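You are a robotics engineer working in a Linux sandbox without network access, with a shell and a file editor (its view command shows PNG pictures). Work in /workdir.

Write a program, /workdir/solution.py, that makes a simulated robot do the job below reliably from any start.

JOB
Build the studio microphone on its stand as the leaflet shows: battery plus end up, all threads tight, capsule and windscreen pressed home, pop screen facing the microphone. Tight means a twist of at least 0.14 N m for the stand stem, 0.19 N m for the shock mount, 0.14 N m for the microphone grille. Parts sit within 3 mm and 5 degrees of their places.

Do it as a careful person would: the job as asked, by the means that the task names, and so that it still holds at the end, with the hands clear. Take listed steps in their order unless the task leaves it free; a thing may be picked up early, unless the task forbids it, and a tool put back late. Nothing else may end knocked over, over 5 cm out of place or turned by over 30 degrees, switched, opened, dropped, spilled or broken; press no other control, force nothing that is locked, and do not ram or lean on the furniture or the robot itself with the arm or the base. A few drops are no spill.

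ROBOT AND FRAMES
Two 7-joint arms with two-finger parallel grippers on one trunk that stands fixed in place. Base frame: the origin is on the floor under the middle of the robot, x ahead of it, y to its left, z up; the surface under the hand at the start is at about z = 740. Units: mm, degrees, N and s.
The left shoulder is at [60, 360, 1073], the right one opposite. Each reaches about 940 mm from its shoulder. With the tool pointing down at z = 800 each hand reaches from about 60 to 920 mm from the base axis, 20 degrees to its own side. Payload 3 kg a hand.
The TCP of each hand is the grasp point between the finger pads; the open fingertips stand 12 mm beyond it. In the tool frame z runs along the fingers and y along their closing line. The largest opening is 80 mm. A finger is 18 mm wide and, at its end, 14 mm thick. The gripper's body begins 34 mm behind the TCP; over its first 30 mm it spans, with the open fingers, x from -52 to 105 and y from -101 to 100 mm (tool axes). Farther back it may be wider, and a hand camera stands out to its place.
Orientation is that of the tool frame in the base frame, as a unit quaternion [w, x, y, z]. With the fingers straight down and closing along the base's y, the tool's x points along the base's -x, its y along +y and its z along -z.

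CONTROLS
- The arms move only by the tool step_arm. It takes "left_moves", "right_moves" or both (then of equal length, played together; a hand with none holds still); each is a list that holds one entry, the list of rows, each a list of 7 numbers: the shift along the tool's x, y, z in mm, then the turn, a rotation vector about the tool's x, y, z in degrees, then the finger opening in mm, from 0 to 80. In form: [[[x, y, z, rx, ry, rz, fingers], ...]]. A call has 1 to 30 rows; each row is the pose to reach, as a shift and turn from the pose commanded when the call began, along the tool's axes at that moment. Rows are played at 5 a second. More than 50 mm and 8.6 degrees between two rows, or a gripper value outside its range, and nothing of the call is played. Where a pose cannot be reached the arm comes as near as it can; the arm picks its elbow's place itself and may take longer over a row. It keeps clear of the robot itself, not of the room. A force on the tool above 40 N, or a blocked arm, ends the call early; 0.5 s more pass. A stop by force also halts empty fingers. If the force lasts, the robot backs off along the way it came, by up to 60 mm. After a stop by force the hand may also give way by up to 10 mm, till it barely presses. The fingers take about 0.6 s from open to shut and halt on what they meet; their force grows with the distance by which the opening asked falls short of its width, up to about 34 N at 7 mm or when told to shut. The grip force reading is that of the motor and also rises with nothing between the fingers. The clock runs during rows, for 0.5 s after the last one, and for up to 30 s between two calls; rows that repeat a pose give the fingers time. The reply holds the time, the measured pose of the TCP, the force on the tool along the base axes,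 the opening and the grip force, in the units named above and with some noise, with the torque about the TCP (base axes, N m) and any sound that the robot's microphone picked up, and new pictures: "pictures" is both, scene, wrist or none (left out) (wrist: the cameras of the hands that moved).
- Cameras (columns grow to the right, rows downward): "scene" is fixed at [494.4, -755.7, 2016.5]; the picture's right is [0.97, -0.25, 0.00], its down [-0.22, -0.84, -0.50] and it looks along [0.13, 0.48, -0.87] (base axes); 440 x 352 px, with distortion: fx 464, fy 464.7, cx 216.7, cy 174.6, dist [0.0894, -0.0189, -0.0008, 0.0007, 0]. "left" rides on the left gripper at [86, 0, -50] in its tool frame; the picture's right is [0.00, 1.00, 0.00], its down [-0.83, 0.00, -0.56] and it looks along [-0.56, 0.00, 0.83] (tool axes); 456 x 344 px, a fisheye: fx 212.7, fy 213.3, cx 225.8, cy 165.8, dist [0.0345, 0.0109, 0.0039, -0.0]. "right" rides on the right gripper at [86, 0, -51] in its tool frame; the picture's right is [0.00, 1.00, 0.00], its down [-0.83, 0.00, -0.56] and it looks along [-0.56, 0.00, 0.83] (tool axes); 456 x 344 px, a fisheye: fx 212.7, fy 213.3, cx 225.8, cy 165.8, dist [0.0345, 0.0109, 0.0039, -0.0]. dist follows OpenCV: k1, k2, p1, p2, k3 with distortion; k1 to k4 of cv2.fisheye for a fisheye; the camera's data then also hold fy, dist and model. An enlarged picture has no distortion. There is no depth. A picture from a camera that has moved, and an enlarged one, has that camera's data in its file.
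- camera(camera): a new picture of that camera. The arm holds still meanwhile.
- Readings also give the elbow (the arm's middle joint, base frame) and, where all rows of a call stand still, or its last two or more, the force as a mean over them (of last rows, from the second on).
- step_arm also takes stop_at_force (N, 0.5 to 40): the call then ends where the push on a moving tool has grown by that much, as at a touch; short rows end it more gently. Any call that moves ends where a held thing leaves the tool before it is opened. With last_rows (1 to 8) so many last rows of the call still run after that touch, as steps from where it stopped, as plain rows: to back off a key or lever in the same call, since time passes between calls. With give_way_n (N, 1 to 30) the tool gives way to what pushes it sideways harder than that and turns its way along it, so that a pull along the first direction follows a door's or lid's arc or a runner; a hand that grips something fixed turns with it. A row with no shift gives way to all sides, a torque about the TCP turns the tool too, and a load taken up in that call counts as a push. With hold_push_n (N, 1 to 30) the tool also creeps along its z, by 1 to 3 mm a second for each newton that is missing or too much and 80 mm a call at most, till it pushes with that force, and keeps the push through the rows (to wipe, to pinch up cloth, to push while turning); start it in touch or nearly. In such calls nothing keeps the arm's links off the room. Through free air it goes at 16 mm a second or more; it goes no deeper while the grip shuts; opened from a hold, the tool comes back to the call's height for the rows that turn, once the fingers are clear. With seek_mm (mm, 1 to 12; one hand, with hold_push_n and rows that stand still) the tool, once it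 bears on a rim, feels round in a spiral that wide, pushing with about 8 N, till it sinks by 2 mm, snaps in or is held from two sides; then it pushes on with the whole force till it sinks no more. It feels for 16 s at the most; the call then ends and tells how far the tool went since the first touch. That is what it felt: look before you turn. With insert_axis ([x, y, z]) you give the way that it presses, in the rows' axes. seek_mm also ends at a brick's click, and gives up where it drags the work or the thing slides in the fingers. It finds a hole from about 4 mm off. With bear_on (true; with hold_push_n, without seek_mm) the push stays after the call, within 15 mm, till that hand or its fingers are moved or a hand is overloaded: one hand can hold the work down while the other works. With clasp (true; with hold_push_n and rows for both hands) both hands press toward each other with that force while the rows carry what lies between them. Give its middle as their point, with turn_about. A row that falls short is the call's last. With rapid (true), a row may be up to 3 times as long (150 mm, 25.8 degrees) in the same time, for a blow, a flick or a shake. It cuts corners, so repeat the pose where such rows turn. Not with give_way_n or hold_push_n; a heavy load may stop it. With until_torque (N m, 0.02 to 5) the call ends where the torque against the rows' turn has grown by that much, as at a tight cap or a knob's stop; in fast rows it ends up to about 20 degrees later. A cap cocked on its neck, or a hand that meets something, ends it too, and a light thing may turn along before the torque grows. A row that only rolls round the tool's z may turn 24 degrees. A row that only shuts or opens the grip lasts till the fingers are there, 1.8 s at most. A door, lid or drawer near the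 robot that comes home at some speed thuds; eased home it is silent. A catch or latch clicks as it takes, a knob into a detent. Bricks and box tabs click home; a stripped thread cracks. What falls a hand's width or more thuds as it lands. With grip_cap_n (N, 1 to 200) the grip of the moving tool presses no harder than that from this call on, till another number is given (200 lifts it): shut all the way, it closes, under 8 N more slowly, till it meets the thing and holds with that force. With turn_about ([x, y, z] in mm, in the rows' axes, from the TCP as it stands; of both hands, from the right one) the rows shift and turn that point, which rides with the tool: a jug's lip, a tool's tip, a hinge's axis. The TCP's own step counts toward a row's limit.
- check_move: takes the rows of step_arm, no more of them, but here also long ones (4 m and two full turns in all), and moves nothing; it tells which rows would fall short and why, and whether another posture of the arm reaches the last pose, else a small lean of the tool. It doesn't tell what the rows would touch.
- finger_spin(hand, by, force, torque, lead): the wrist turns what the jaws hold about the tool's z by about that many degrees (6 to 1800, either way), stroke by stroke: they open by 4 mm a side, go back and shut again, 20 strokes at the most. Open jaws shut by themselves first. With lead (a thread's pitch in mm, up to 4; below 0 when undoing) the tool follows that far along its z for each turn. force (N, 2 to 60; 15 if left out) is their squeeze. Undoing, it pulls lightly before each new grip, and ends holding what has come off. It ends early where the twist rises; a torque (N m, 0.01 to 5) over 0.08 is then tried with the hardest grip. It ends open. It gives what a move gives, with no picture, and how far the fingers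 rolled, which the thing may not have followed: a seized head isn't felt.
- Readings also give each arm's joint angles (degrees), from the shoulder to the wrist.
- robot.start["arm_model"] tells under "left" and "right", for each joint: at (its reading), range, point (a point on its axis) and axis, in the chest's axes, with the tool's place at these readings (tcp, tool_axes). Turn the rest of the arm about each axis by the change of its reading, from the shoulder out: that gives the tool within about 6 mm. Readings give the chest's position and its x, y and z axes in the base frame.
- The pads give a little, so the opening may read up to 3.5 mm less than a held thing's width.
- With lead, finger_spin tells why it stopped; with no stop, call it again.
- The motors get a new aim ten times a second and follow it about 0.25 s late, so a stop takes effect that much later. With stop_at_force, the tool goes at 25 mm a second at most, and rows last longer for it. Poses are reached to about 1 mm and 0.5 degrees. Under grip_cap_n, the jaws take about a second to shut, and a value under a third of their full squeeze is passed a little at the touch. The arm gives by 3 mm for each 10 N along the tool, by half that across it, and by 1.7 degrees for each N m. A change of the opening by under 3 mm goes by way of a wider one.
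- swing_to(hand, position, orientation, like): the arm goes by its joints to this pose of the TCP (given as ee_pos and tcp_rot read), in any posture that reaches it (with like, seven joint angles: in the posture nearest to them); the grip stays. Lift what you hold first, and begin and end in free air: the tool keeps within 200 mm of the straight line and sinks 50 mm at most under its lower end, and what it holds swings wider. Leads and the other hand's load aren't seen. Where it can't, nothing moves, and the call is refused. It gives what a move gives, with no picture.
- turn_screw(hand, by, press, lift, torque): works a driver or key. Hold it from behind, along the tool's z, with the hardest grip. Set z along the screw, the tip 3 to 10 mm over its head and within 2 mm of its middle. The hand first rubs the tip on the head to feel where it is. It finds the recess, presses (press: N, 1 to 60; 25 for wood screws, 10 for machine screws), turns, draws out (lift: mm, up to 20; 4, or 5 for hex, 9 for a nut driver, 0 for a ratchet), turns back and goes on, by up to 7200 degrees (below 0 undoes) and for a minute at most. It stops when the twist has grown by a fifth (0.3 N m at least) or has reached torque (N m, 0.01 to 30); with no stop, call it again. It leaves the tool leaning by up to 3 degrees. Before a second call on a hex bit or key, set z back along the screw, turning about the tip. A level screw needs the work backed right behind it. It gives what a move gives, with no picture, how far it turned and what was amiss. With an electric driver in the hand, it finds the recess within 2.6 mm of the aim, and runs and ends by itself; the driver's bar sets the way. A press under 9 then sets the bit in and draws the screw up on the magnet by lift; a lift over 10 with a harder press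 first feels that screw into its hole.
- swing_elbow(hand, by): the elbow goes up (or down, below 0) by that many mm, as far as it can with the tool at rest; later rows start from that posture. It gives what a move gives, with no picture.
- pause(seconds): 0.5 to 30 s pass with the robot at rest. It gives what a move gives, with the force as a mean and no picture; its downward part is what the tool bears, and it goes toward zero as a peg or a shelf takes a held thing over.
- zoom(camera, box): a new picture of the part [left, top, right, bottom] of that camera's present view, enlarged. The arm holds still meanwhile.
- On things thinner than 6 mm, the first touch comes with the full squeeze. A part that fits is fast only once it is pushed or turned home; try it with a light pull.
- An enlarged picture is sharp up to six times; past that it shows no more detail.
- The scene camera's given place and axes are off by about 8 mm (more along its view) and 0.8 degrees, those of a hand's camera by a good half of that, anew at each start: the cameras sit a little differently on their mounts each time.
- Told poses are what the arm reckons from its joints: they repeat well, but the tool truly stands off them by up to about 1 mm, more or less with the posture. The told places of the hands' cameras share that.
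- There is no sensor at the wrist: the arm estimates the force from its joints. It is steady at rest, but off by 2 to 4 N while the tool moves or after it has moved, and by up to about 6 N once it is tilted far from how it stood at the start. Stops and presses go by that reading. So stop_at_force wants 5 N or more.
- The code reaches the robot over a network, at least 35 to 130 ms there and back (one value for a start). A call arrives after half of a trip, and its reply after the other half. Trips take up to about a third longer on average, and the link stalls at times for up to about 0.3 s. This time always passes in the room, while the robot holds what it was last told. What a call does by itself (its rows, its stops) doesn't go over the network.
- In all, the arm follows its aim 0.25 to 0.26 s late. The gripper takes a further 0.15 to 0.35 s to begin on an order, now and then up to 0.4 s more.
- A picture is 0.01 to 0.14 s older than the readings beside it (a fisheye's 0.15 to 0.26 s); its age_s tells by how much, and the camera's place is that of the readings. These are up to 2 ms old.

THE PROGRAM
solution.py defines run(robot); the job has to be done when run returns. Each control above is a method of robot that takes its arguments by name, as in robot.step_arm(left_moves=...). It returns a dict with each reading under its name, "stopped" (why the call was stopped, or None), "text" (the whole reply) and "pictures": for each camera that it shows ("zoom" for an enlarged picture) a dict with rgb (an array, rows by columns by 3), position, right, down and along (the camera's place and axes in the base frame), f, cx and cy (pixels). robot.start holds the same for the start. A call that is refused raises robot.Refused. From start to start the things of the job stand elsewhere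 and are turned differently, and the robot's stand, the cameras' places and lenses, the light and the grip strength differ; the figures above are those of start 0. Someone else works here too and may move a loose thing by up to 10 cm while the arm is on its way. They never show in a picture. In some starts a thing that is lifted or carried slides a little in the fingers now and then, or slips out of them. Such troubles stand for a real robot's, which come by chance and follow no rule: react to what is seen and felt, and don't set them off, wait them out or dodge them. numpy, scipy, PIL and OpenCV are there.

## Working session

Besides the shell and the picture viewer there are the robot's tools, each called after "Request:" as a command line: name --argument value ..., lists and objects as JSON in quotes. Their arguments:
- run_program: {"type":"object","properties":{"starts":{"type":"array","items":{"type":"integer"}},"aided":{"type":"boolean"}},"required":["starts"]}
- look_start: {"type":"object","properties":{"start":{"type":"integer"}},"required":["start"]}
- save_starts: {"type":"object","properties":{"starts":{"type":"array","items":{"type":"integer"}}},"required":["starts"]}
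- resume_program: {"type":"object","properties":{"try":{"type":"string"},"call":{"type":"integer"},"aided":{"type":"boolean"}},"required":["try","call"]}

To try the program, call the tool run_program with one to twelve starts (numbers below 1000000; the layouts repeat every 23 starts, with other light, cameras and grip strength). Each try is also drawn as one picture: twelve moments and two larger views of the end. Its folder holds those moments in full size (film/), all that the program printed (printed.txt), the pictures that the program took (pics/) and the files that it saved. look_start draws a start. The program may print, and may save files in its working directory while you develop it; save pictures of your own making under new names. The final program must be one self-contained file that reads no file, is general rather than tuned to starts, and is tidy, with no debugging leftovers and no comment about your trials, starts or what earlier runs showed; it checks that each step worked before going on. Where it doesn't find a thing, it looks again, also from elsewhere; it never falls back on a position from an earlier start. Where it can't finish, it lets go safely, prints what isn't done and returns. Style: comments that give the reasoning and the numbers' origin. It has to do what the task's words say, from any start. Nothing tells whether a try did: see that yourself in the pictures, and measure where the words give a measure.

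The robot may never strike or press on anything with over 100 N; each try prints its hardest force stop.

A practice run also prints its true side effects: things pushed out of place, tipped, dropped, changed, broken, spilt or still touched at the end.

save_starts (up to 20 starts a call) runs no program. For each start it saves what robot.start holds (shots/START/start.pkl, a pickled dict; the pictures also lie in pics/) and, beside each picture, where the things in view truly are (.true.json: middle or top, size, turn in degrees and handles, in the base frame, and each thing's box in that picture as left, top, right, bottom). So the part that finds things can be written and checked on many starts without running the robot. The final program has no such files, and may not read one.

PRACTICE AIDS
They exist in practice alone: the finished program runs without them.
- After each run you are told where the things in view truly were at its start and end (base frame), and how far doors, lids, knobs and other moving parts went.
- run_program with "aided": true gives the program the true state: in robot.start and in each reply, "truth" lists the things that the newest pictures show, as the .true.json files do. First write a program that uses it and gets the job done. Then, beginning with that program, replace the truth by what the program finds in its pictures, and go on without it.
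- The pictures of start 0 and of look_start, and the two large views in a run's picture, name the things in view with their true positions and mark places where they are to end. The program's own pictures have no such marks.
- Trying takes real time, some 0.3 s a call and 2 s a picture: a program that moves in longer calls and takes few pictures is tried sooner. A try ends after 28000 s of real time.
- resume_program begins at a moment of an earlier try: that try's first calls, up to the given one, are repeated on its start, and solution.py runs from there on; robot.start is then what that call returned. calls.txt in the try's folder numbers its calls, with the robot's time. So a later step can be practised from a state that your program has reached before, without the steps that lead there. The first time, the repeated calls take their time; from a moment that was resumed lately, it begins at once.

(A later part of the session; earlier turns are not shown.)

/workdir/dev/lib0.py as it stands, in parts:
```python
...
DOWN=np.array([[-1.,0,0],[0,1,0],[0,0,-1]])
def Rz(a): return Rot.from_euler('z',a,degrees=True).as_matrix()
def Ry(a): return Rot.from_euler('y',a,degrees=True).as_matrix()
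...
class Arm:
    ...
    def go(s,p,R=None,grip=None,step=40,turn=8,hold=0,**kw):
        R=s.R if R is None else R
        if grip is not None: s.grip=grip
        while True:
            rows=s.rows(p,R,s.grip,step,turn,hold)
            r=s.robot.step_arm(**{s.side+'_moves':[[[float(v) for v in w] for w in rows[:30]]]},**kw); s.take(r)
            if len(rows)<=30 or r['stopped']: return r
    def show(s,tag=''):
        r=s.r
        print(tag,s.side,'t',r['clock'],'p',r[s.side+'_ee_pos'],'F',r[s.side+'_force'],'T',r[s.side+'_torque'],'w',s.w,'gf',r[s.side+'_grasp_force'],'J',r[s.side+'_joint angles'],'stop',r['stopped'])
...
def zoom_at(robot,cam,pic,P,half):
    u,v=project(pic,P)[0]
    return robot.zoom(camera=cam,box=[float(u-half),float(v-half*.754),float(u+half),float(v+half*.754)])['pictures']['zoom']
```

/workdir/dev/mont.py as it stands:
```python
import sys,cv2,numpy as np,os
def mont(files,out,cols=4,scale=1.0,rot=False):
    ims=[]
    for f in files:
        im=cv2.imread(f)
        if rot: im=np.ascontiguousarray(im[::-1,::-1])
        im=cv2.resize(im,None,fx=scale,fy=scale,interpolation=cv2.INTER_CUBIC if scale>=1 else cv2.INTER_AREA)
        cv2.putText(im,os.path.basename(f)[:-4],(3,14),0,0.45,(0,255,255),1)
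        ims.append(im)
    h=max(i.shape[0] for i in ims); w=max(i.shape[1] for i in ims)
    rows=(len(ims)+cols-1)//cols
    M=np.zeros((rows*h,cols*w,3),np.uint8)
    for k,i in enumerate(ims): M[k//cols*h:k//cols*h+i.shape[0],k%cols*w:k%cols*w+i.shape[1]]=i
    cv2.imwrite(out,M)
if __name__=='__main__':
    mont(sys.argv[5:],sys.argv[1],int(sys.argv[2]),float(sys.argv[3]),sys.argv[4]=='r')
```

View /workdir/tmp/a.png

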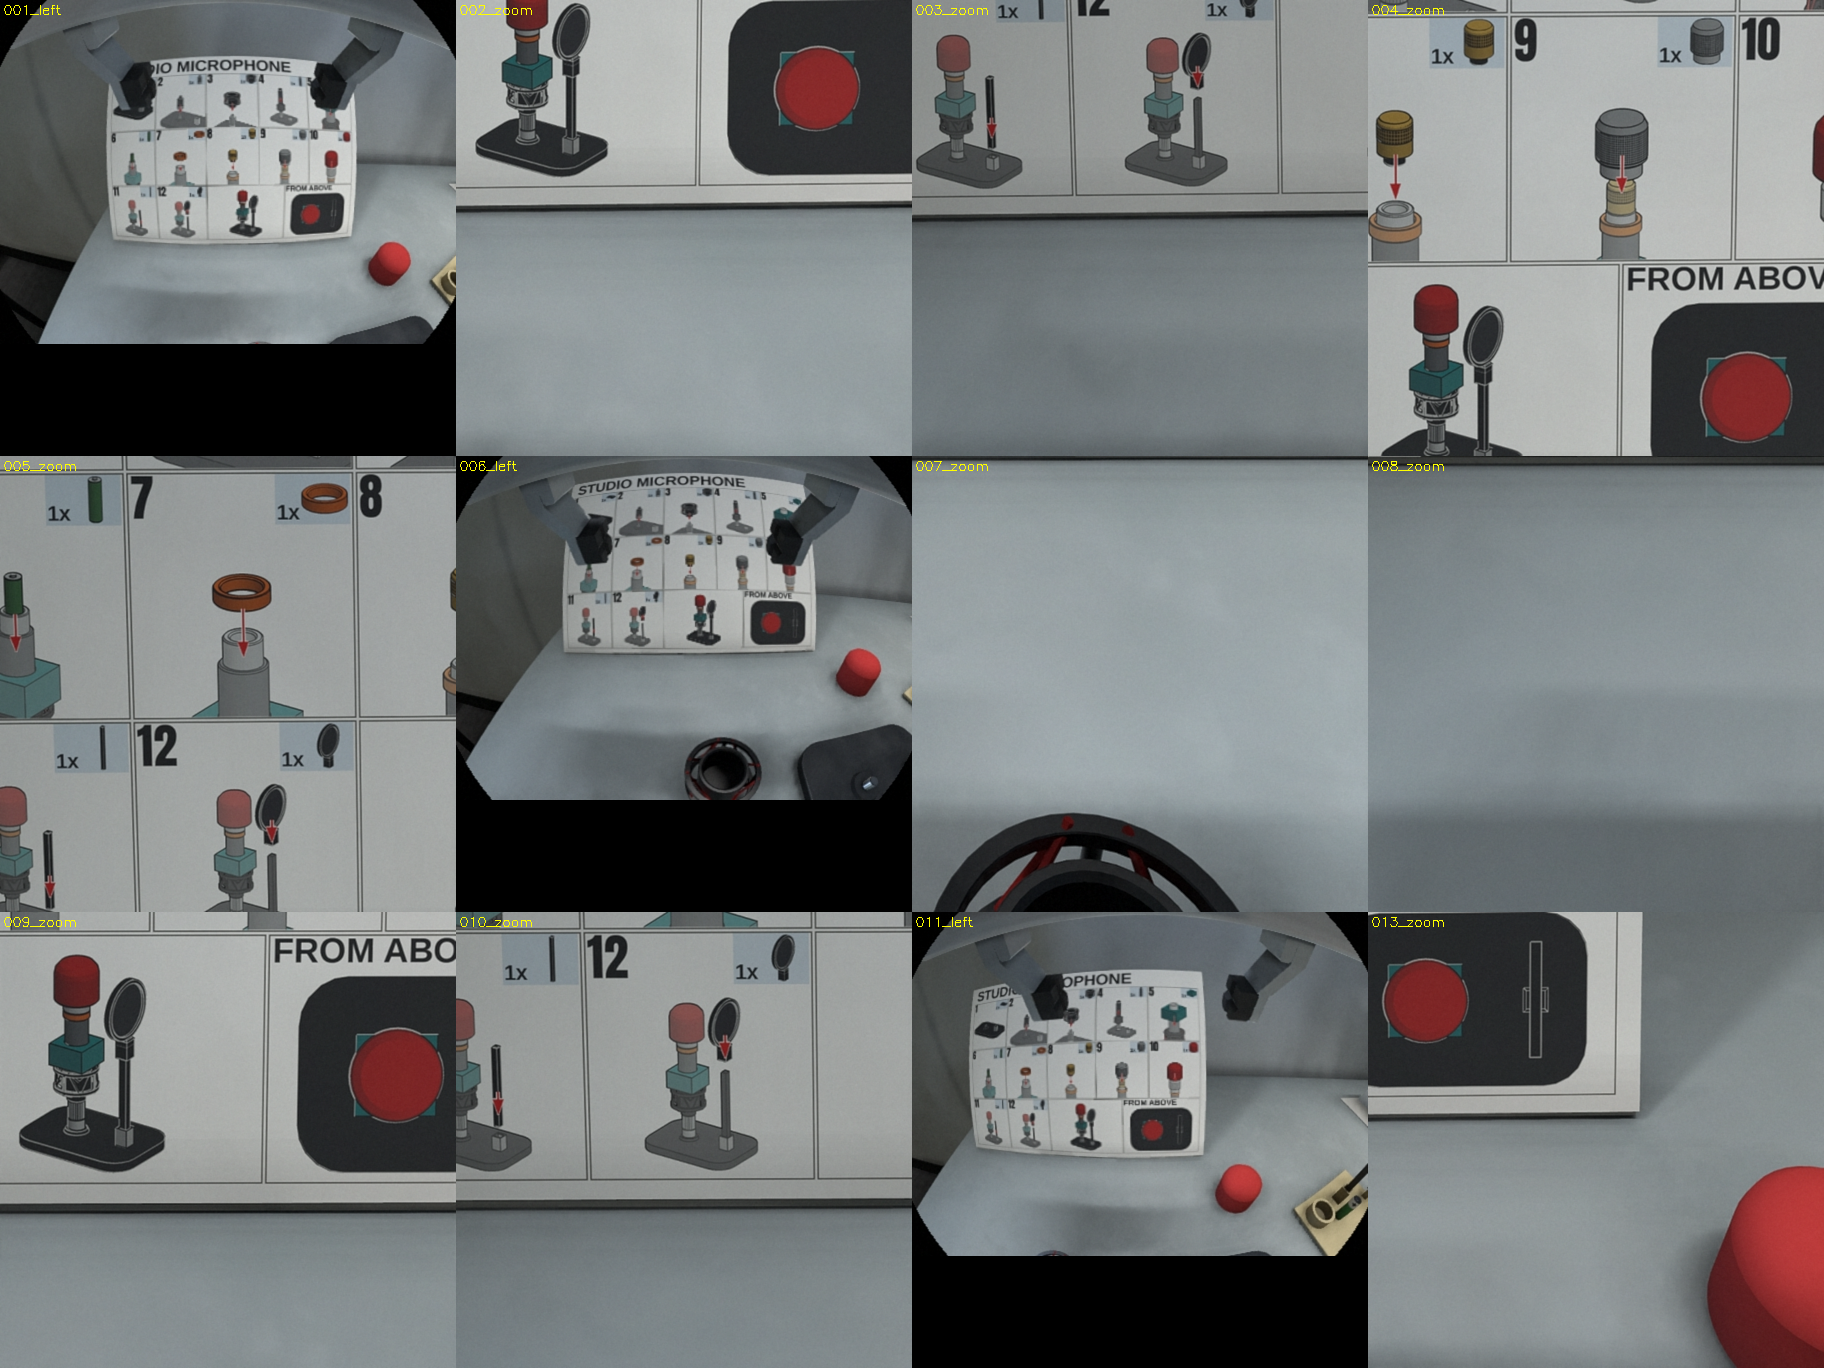

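```bash
cd /workdir; cat runs/005_start17/pics/004_zoom.json; echo; cat runs/005_start17/pics/001_left.json; cat dev/lib0.py > solution.py; cat >> solution.py <<'E'
def run(robot):
    L=Arm(robot,'left'); Rr=Arm(robot,'right')
    R=Ry(-30)@DOWN
    r=L.go([880,213,1040],R,pictures='wrist'); L.show()
    pic=r['pictures']['left']
    up=np.array([.6,0,.8])
    for row in (65,-25,-115):
        for y in (160,80,0,-80,-160):
            P=np.array([1058-20,213+y,873+15])+up*row
            zoom_at(robot,'left',pic,P,33)
    T={t['name']:t for t in robot.start['truth']}
    for n in ('name cube','microphone grille','stand stem','shock mount','orange channel ring','red windscreen','microphone stand base'):
        c=np.array(T[n]['centre'])
        for tilt,d in ((-25,70),(34,70)):
            R=Ry(tilt)@DOWN
            al=R@np.array([-.56,0,.83]); cam=c-al*(230 if tilt>0 else 260)
            p=cam-R@np.array([86,0,-50])
            if p[2]<880: p[2]=880
            r=L.go(p,R,pictures='wrist'); L.show(n)
            zoom_at(robot,'left',r['pictures']['left'],c,38 if 'base' not in n else 70)
    L.go([550,300,1050],DOWN)
    for n in ('microphone capsule','microphone body','green battery','pop screen','microphone parts stand'):
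        c=np.array(T[n]['centre'])
        for tilt,d in ((-25,70),(34,70)):
            R=Ry(tilt)@DOWN
            al=R@np.array([-.56,0,.83]); cam=c-al*(230 if tilt>0 else 260)
            p=cam-R@np.array([86,0,-50])
            if p[2]<940: p[2]=940
            r=Rr.go(p,R,pictures='wrist'); Rr.show(n)
            zoom_at(robot,'right',r['pictures']['right'],c,38 if n in('microphone capsule','green battery') else 60)
E
```

```text
{"position": [751.0, 215.9, 1024.0], "right": [0.0023, 1.0, 0.0004], "down": [0.5536, -0.0017, 0.8328], "along": [0.8328, -0.0017, -0.5536], "f": 902.5, "cx": 437.9, "cy": 243.3, "age_s": 0.218}
{"position": [750.2, 215.0, 1025.2], "right": [0.0031, 1.0, 0.0001], "down": [0.5547, -0.0018, 0.8321], "along": [0.8321, -0.0025, -0.5547], "f": 212.7, "cx": 225.8, "cy": 165.8, "fy": 213.3, "dist": [0.0345, 0.0109, 0.0039, -0.0], "model": "fisheye", "age_s": 0.214}
```

Request:
run_program --starts '[17]' --aided true

```text
start 17: the program ran to its end; ended at 69 s after 65 calls; force stops 0; side effects: none; picture: runs/006_start17/film.png
truly, at the start (base frame, mm): microphone body middle [796.0, -354.0, 797.0], turned -132.0 degrees; name cube middle [687.0, 368.0, 755.0], turned 139.0 degrees; green battery middle [814.0, -189.0, 774.0], turned -147.0 degrees; orange channel ring middle [615.0, 32.0, 744.0], turned 151.0 degrees; square post middle [842.0, -208.0, 819.0], turned -74.0 degrees; pop screen middle [829.0, -272.0, 824.0], turned -74.0 degrees; stand stem middle [655.0, 161.0, 765.0], turned -46.0 degrees; shock mount middle [770.0, 189.0, 765.0], turned -9.0 degrees; microphone capsule middle [574.0, -120.0, 756.0], turned 80.0 degrees; microphone grille middle [668.0, 271.0, 765.0], turned 95.0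 degrees; red windscreen middle [887.0, -31.0, 767.0], turned 12.0 degrees; microphone stand base middle [740.0, 25.0, 760.0], turned -90.0 degrees; microphone parts stand middle [804.0, -213.0, 764.0], turned -74.0 degrees; clear tube middle [780.0, -475.0, 815.0], turned -90.0 degrees; brass collar middle [680.0, -515.0, 749.0], turned -90.0 degrees
truly, at the end (base frame, mm): microphone body middle [796.0, -354.0, 797.0], turned -132.0 degrees; name cube middle [687.0, 368.0, 755.0], turned 139.0 degrees; green battery middle [814.0, -189.0, 774.0], turned -147.0 degrees; orange channel ring middle [615.0, 32.0, 744.0], turned 151.0 degrees; square post middle [842.0, -208.0, 819.0], turned -74.0 degrees; pop screen middle [829.0, -272.0, 824.0], turned -74.0 degrees; stand stem middle [655.0, 161.0, 765.0], turned -46.0 degrees; shock mount middle [770.0, 189.0, 765.0], turned -9.0 degrees; microphone capsule middle [574.0, -120.0, 756.0], turned 80.0 degrees; microphone grille middle [668.0, 271.0, 765.0], turned 95.0 degrees; red windscreen middle [887.0, -31.0, 767.0], turned 12.0 degrees; microphone parts stand middle [804.0, -213.0, 764.0], turned -74.0 degrees; clear tube middle [780.0, -475.0, 815.0], turned -90.0 degrees; microphone stand base middle [740.0, 25.0, 760.0], turned -90.0 degrees; brass collar middle [680.0, -515.0, 749.0], turned -90.0 degrees; striped drum middle [785.0, -565.0, 799.0], turned -90.0 degrees
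.2, 85.9] stop None
orange channel ring left t 32.1 p [657.8, 32.3, 883.4] F [-0.7, -0.2, -2.3] T [-0.03, -0.01, 0.19] w 80.1 gf 0.1 J [18.1, 64.2, 14.0, 44.6, 2.6, 102.8, 27.8] stop None
red windscreen left t 34.5 p [763.8, -31.6, 893.1] F [0.8, 1.8, 1.7] T [-0.29, 0.1, -0.06] w 80.1 gf 0.0 J [31.6, 49.1, -1.8, 77.5, -20.3, 33.6, 45.8] stop None
red windscreen left t 36.0 p [802.9, -30.1, 895.6] F [0.2, 1.3, 0.1] T [-0.06, -0.1, -0.11] w 80.1 gf 0.1 J [26.8, 70.0, 5.2, 35.1, -10.8, 65.5, 31.7] stop None
microphone stand base left t 38.3 p [615.9, 23.8, 886.8] F [-0.9, 1.4, 3.0] T [-0.23, 0.0, -0.06] w 80.1 gf 0.1 J [38.6, 26.1, -8.4, 118.4, -33.6, 17.0, 62.5] stop None
microphone stand base left t 40.6 p [731.8, 24.9, 896.4] F [-0.6, -0.6, 0.0] T [0.05, -0.14, 0.0] w 80.1 gf 0.1 J [21.8, 72.0, 10.5, 26.9, -3.1, 96.1, 26.3] stop None
microphone capsule right t 45.9 p [450.0, -119.5, 939.8] F [-0.3, 0.1, -2.0] T [-0.05, 0.13, 0.25] w 80.1 gf 0.1 J [-1.7, -8.2, 31.7, 155.2, -40.3, 13.0, 68.8] stop None
microphone capsule right t 48.2 p [617.1, -120.6, 940.4] F [-0.3, -3.1, 0.7] T [0.15, 0.06, -0.27] w 80.1 gf 0.0 J [4.7, 40.5, 20.1, 79.5, 0.2, 93.4, 23.6] stop None
microphone body right t 51.2 p [672.0, -352.6, 940.0] F [-0.5, 0.5, -2.2] T [-0.12, 0.12, 0.2] w 80.1 gf 0.1 J [-10.0, 14.6, 9.6, 130.5, -11.6, 10.7, 9.5] stop None
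microphone body right t 54.0 p [791.8, -355.5, 940.0] F [-1.1, -0.8, -0.8] T [-0.16, 0.16, -0.02] w 80.1 gf 0.0 J [-4.1, 61.6, 11.4, 39.3, -9.4, 97.0, 3.0] stop None
green battery right t 56.9 p [691.0, -187.1, 941.1] F [1.7, 0.6, -3.1] T [0.04, 0.36, 0.25] w 80.1 gf 0.1 J [8.0, 20.2, 6.4, 120.1, -26.6, 17.3, 37.5] stop None
green battery right t 59.0 p [796.1, -189.4, 940.3] F [-0.8, 1.7, 0.6] T [-0.25, 0.1, 0.12] w 80.1 gf 0.1 J [7.9, 65.7, 13.1, 32.3, -8.7, 94.6, 15.0] stop None
pop screen right t 61.7 p [704.7, -270.7, 948.1] F [0.1, -0.9, -1.2] T [0.06, 0.14, 0.29] w 80.1 gf 0.2 J [-4.7, 19.2, 11.6, 121.4, -23.5, 16.3, 26.6] stop None
pop screen right t 64.0 p [809.3, -271.6, 959.2] F [-0.7, -0.4, -1.2] T [-0.04, 0.17, -0.07] w 80.1 gf 0.1 J [1.4, 64.4, 14.8, 32.2, -11.3, 96.0, 9.0] stop None
microphone parts stand right t 66.1 p [680.1, -212.1, 939.6] F [2.7, -1.3, -0.4] T [0.27, 0.54, 0.29] w 80.1 gf 0.1 J [1.3, 18.3, 10.6, 123.6, -31.9, 15.7, 40.3] stop None
microphone parts stand right t 69.0 p [790.6, -212.5, 940.5] F [-0.4, -0.2, 0.2] T [-0.13, 0.16, 0.16] w 80.1 gf 0.1 J [4.0, 62.4, 17.3, 38.9, -12.0, 93.9, 14.5] stop None
```

```bash
cd /workdir; python3 dev/mont.py tmp/a.png 5 0.85 r $(ls runs/006_start17/pics/*zoom.png | sed -n 1,15p);  python3 dev/mont.py tmp/b.png 4 1 r $(ls runs/006_start17/pics/*zoom.png | sed -n 16,27p); python3 dev/mont.py tmp/c.png 4 1 r $(ls runs/006_start17/pics/*zoom.png | sed -n 28,39p)
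```

```text
(no output)
```

View /workdir/tmp/a.png

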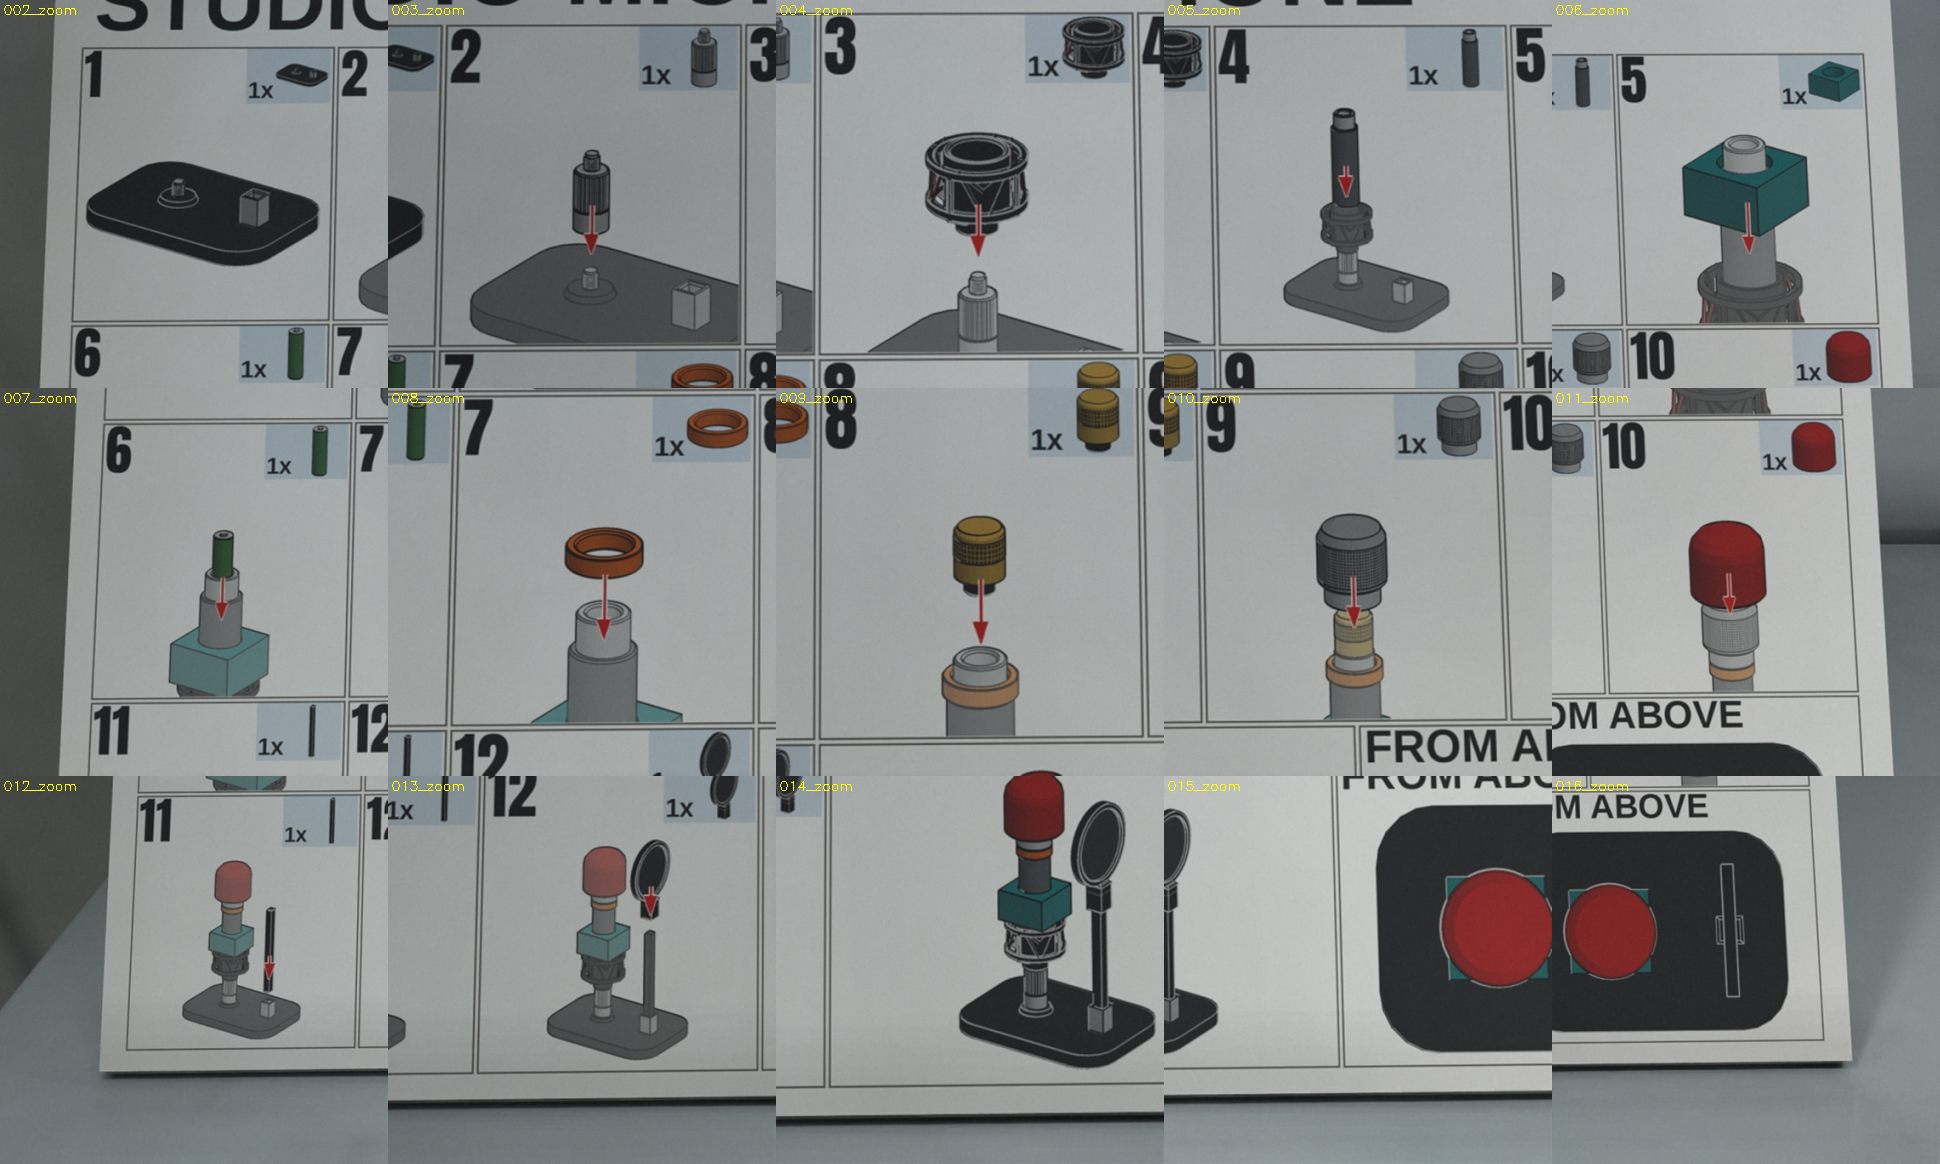

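View /workdir/tmp/b.png

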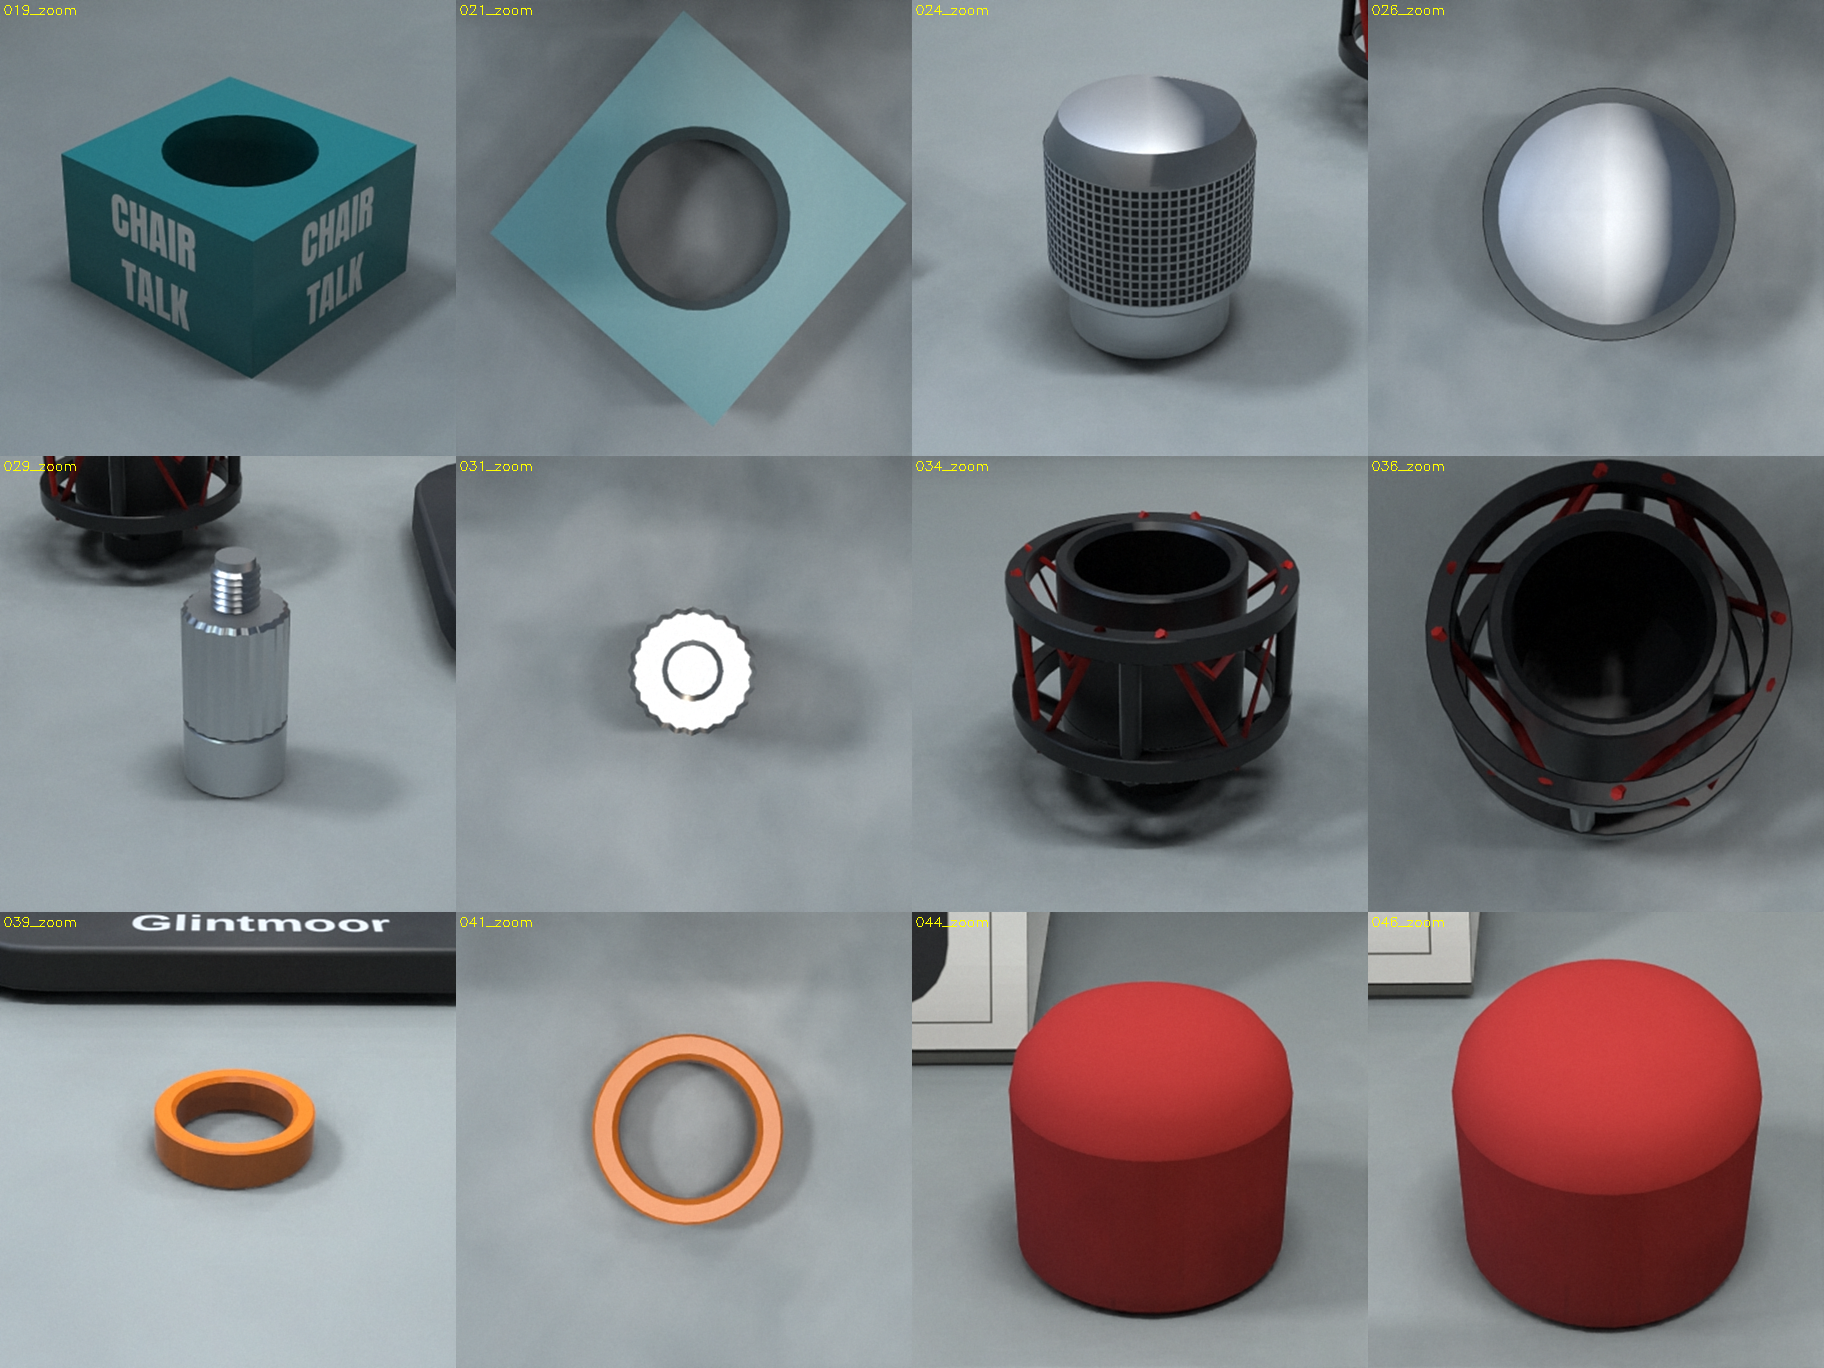

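View /workdir/tmp/c.png

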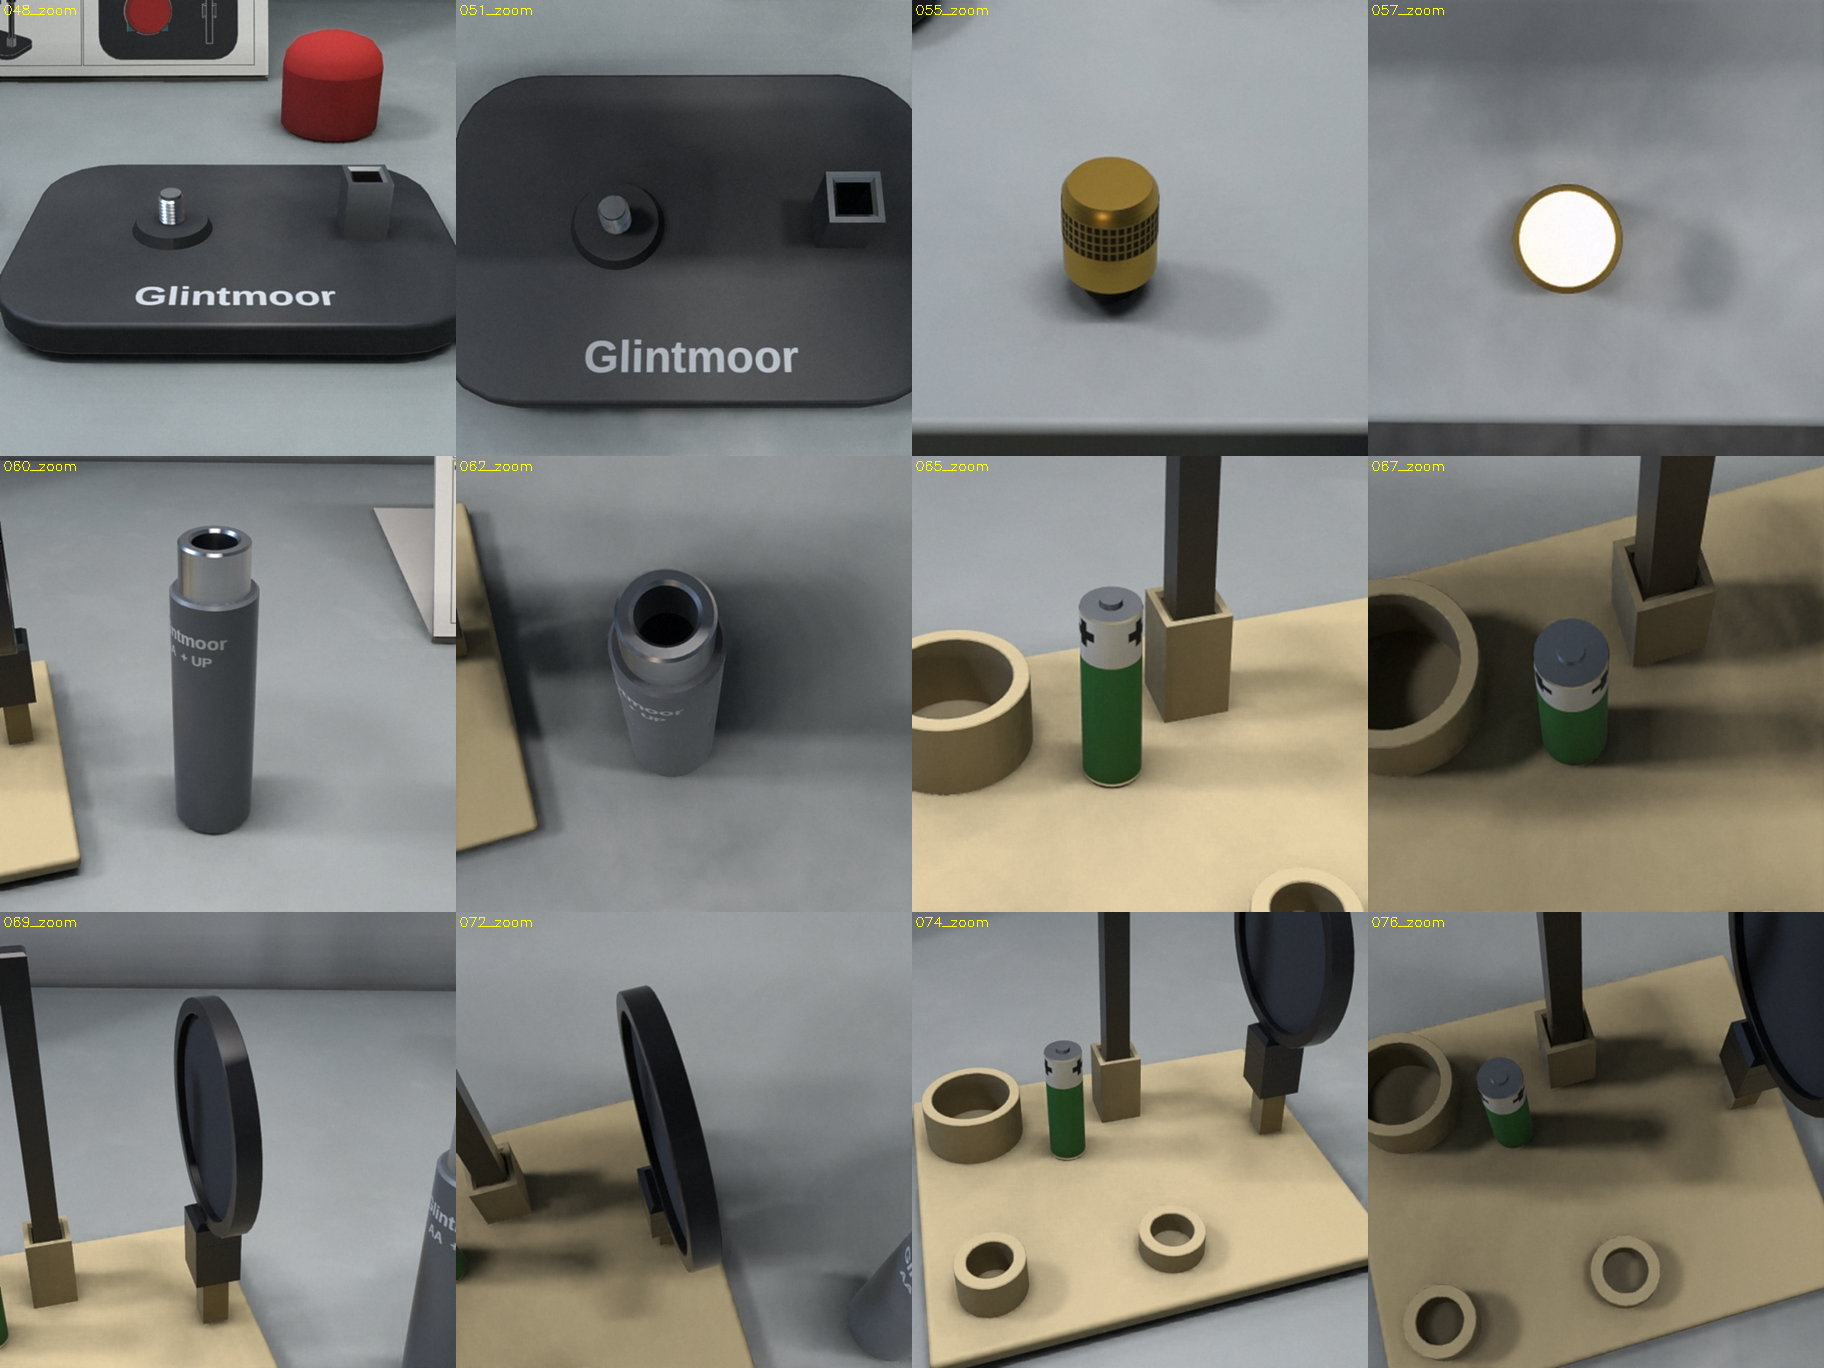

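```bash
cd /workdir; cat > tmp/t2.py <<'E'
import json,numpy as np
T=json.load(open('tmp/truth.json'))
for s in range(23):
    t=dict(T.get(str(s+23),{})); t.update(T[str(s)])
    b=t.get('microphone stand base'); c=t.get('brass collar')
    bp=b['centre'][:2] if b else ([c['centre'][0]+60,c['centre'][1]+540] if c else None)
    if bp is None: print(s,'?'); continue
    st=np.array(bp)+[0,20]
    d=lambda p:'%d/%d'%(np.hypot(p[0]-60,p[1]-360),np.hypot(p[0]-60,p[1]+360))
    out=[]
    for n in ('stand stem','shock mount','microphone body','name cube','green battery','orange channel ring','microphone capsule','microphone grille','red windscreen','square post','pop screen'):
        out.append(n.split()[-1][:4]+' '+d(t[n]['centre']))
    print(s,bp,d(st),' '.join(out))
# neighbours
for s in range(23):
    t=T[str(s)]; out=[]
    for n in ('stand stem','shock mount','microphone body','name cube','green battery','orange channel ring','microphone capsule','microphone grille','red windscreen'):
        for m in ('microphone body','square post','pop screen','clear tube'):
            if m==n or m not in t: continue
            dd=np.hypot(*(np.array(t[n]['centre'][:2])-t[m]['centre'][:2]))
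            if dd<95: out.append(f"{n.split()[-1]}-{m.split()[-1]} {dd:.0f}")
    print(s,', '.join(out))
E
python3 tmp/t2.py
```

```text
0 [740.0, -125.0] 823/726 stem 695/774 moun 699/609 body 1013/667 cube 820/874 batt 759/547 ring 695/886 caps 866/622 gril 755/769 wind 599/765 post 1070/814 scre 1091/788
1 [740.0, 25.0] 749/791 stem 714/558 moun 668/636 body 856/915 cube 820/1097 batt 935/715 ring 725/936 caps 952/756 gril 634/907 wind 541/784 post 992/777 scre 1020/754
2 [740.0, 25.0] 749/791 stem 740/900 moun 627/836 body 682/661 cube 794/1021 batt 899/815 ring 713/1039 caps 694/616 gril 607/933 wind 518/919 post 930/722 scre 977/719
3 [790.0, 75.0] 776/860 stem 663/856 moun 686/677 body 796/608 cube 629/1047 batt 845/760 ring 656/926 caps 887/805 gril 881/982 wind 731/1065 post 1000/812 scre 1019/782
4 [740.0, 75.0] 729/818 stem 690/618 moun 784/970 body 886/856 cube 675/987 batt 961/750 ring 543/832 caps 818/620 gril 693/1069 wind 619/691 post 869/665 scre 903/641
5 [740.0, -25.0] 771/767 stem 746/870 moun 669/823 body 1001/752 cube 687/968 batt 770/555 ring 798/1028 caps 963/610 gril 542/882 wind 809/943 post 1053/789 scre 1071/759
6 [740.0, -25.0] 771/767 stem 563/824 moun 570/922 body 683/635 cube 600/763 batt 900/822 ring 705/907 caps 666/678 gril 679/939 wind 773/984 post 937/732 scre 984/729
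7 [740.0, 75.0] 729/818 stem 552/716 moun 602/690 body 781/711 cube 690/1034 batt 642/625 ring 505/895 caps 892/889 gril 671/915 wind 544/822 post 893/699 scre 918/667
8 [740.0, -25.0] 771/767 stem 670/944 moun 580/933 body 785/597 cube 579/857 batt 926/507 ring 644/821 caps 872/848 gril 756/986 wind 677/630 post 1008/751 scre 1036/730
9 [740.0, 25.0] 749/791 stem 701/566 moun 609/724 body 882/596 cube 773/1065 batt 1057/845 ring 723/871 caps 935/578 gril 571/931 wind 651/948 post 942/793 scre 943/746
10 [740.0, 75.0] 729/818 stem 708/1011 moun 612/951 body 945/592 cube 782/964 batt 992/820 ring 544/801 caps 668/638 gril 598/865 wind 619/698 post 878/699 scre 894/658
11 [790.0, 25.0] 795/834 stem 579/800 moun 724/675 body 986/890 cube 759/988 batt 620/692 ring 781/1110 caps 808/694 gril 882/945 wind 686/862 post 939/698 scre 957/662
12 [790.0, 25.0] 795/834 stem 789/1011 moun 757/930 body 940/863 cube 646/735 batt 850/757 ring 595/903 caps 752/682 gril 683/997 wind 685/843 post 902/692 scre 929/664
13 [790.0, 25.0] 795/834 stem 652/787 moun 734/924 body 849/748 cube 814/1015 batt 746/644 ring 659/991 caps 692/756 gril 598/924 wind 629/869 post 922/695 scre 927/648
14 [790.0, 25.0] 795/834 stem 719/850 moun 767/918 body 929/903 cube 846/1029 batt 781/656 ring 634/920 caps 794/602 gril 757/1094 wind 643/804 post 974/750 scre 993/718
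15 [740.0, 175.0] 699/877 stem 602/924 moun 724/1012 body 640/658 cube 559/847 batt 661/713 ring 759/1173 caps 833/651 gril 594/1006 wind 574/751 post 885/852 scre 893/808
16 [740.0, 25.0] 749/791 stem 818/912 moun 565/776 body 865/567 cube 706/912 batt 914/725 ring 518/928 caps 794/597 gril 595/987 wind 606/897 post 976/736 scre 985/696
17 [740.0, 25.0] 749/791 stem 627/790 moun 730/897 body 1025/736 cube 627/960 batt 932/773 ring 644/679 caps 703/567 gril 614/876 wind 914/890 post 966/796 scre 995/774
18 [740.0, -25.0] 771/767 stem 525/896 moun 633/978 body 894/827 cube 689/806 batt 752/616 ring 638/846 caps 1006/782 gril 606/727 wind 769/1010 post 926/657 scre 935/613
19 [740.0, 25.0] 749/791 stem 721/615 moun 708/857 body 670/624 cube 825/1116 batt 582/715 ring 827/976 caps 852/564 gril 616/813 wind 526/815 post 909/739 scre 947/724
20 [740.0, 75.0] 729/818 stem 763/1019 moun 687/653 body 703/902 cube 775/1102 batt 624/714 ring 594/1014 caps 792/738 gril 623/958 wind 522/816 post 928/737 scre 934/691
21 [740.0, 75.0] 729/818 stem 697/1067 moun 557/811 body 832/544 cube 775/982 batt 986/811 ring 684/884 caps 641/700 gril 578/969 wind 705/1017 post 905/705 scre 933/678
22 [740.0, -25.0] 771/767 stem 549/766 moun 723/864 body 997/863 cube 624/877 batt 856/600 ring 606/931 caps 984/795 gril 596/677 wind 740/982 post 886/624 scre 904/585
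0 
1 battery-post 66, battery-screen 89, capsule-post 41
2 capsule-body 56
3 
4 capsule-post 54, capsule-screen 91
5 body-post 52, body-screen 93
6 capsule-body 58
7 
8 
9 capsule-body 82
10 
11 
12 
13 
14 
15 battery-body 56
16 battery-post 73
17 body-screen 88, battery-post 34, battery-screen 84
18 
19 stem-body 59
20 
21 
22 battery-post 31, battery-screen 71, capsule-body 83
```

```bash
cd /workdir
cat dev/lib0.py > solution.py; cat >> solution.py <<'E'
def snap(robot,A,P,half):
    return zoom_at(robot,A.side,A.pic,P,half)
def run(robot):
    L=Arm(robot,'left'); Rr=Arm(robot,'right'); log=[]
    # gripper portraits: the left camera looks level at the right gripper
    Rr.go([560,-120,1000],DOWN,grip=30)
    R=Rz(-90)@Ry(-56)@DOWN
    r=L.go([560,130,1090],R,hold=3,pictures='wrist'); L.show(); L.pic=r['pictures']['left']
    for yaw in (0,90,-90):
        Rr.go([560,-120,1000],Rz(yaw)@DOWN,hold=3); Rr.show()
        log.append((snap(robot,L,[560,-120,1090],105),Rr.p,Rr.R))
        log.append((snap(robot,L,[560,-120,1020],45),Rr.p,Rr.R))
    Rr.go([500,-300,1050],DOWN)
    L.go([600,130,1050],DOWN)
    pickle.dump(log,open('grip.pkl','wb'))
    log=[]
    for p,yaw,tilt in (([720,20,900],0,0),([720,20,900],80,0),([720,20,900],160,0),([720,20,900],-80,0),([660,60,900],-20,0),([680,20,870],0,-20),([700,45,830],0,0)):
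        L.go([L.p[0],L.p[1],max(L.p[2],900)])
        if yaw==-80: L.go(L.p,Rz(40)@DOWN)
        r=L.go(p,Rz(-yaw)@Ry(tilt)@DOWN,hold=4,pictures='wrist'); L.show(); L.pic=r['pictures']['left']
        log.append((L.pic,snap(robot,L,[740,25,755],100),snap(robot,L,[740,45,765],38),snap(robot,L,[740,-30,770],38),L.p,L.R))
    pickle.dump(log,open('base.pkl','wb'))
E
```

```text
(no output)
```

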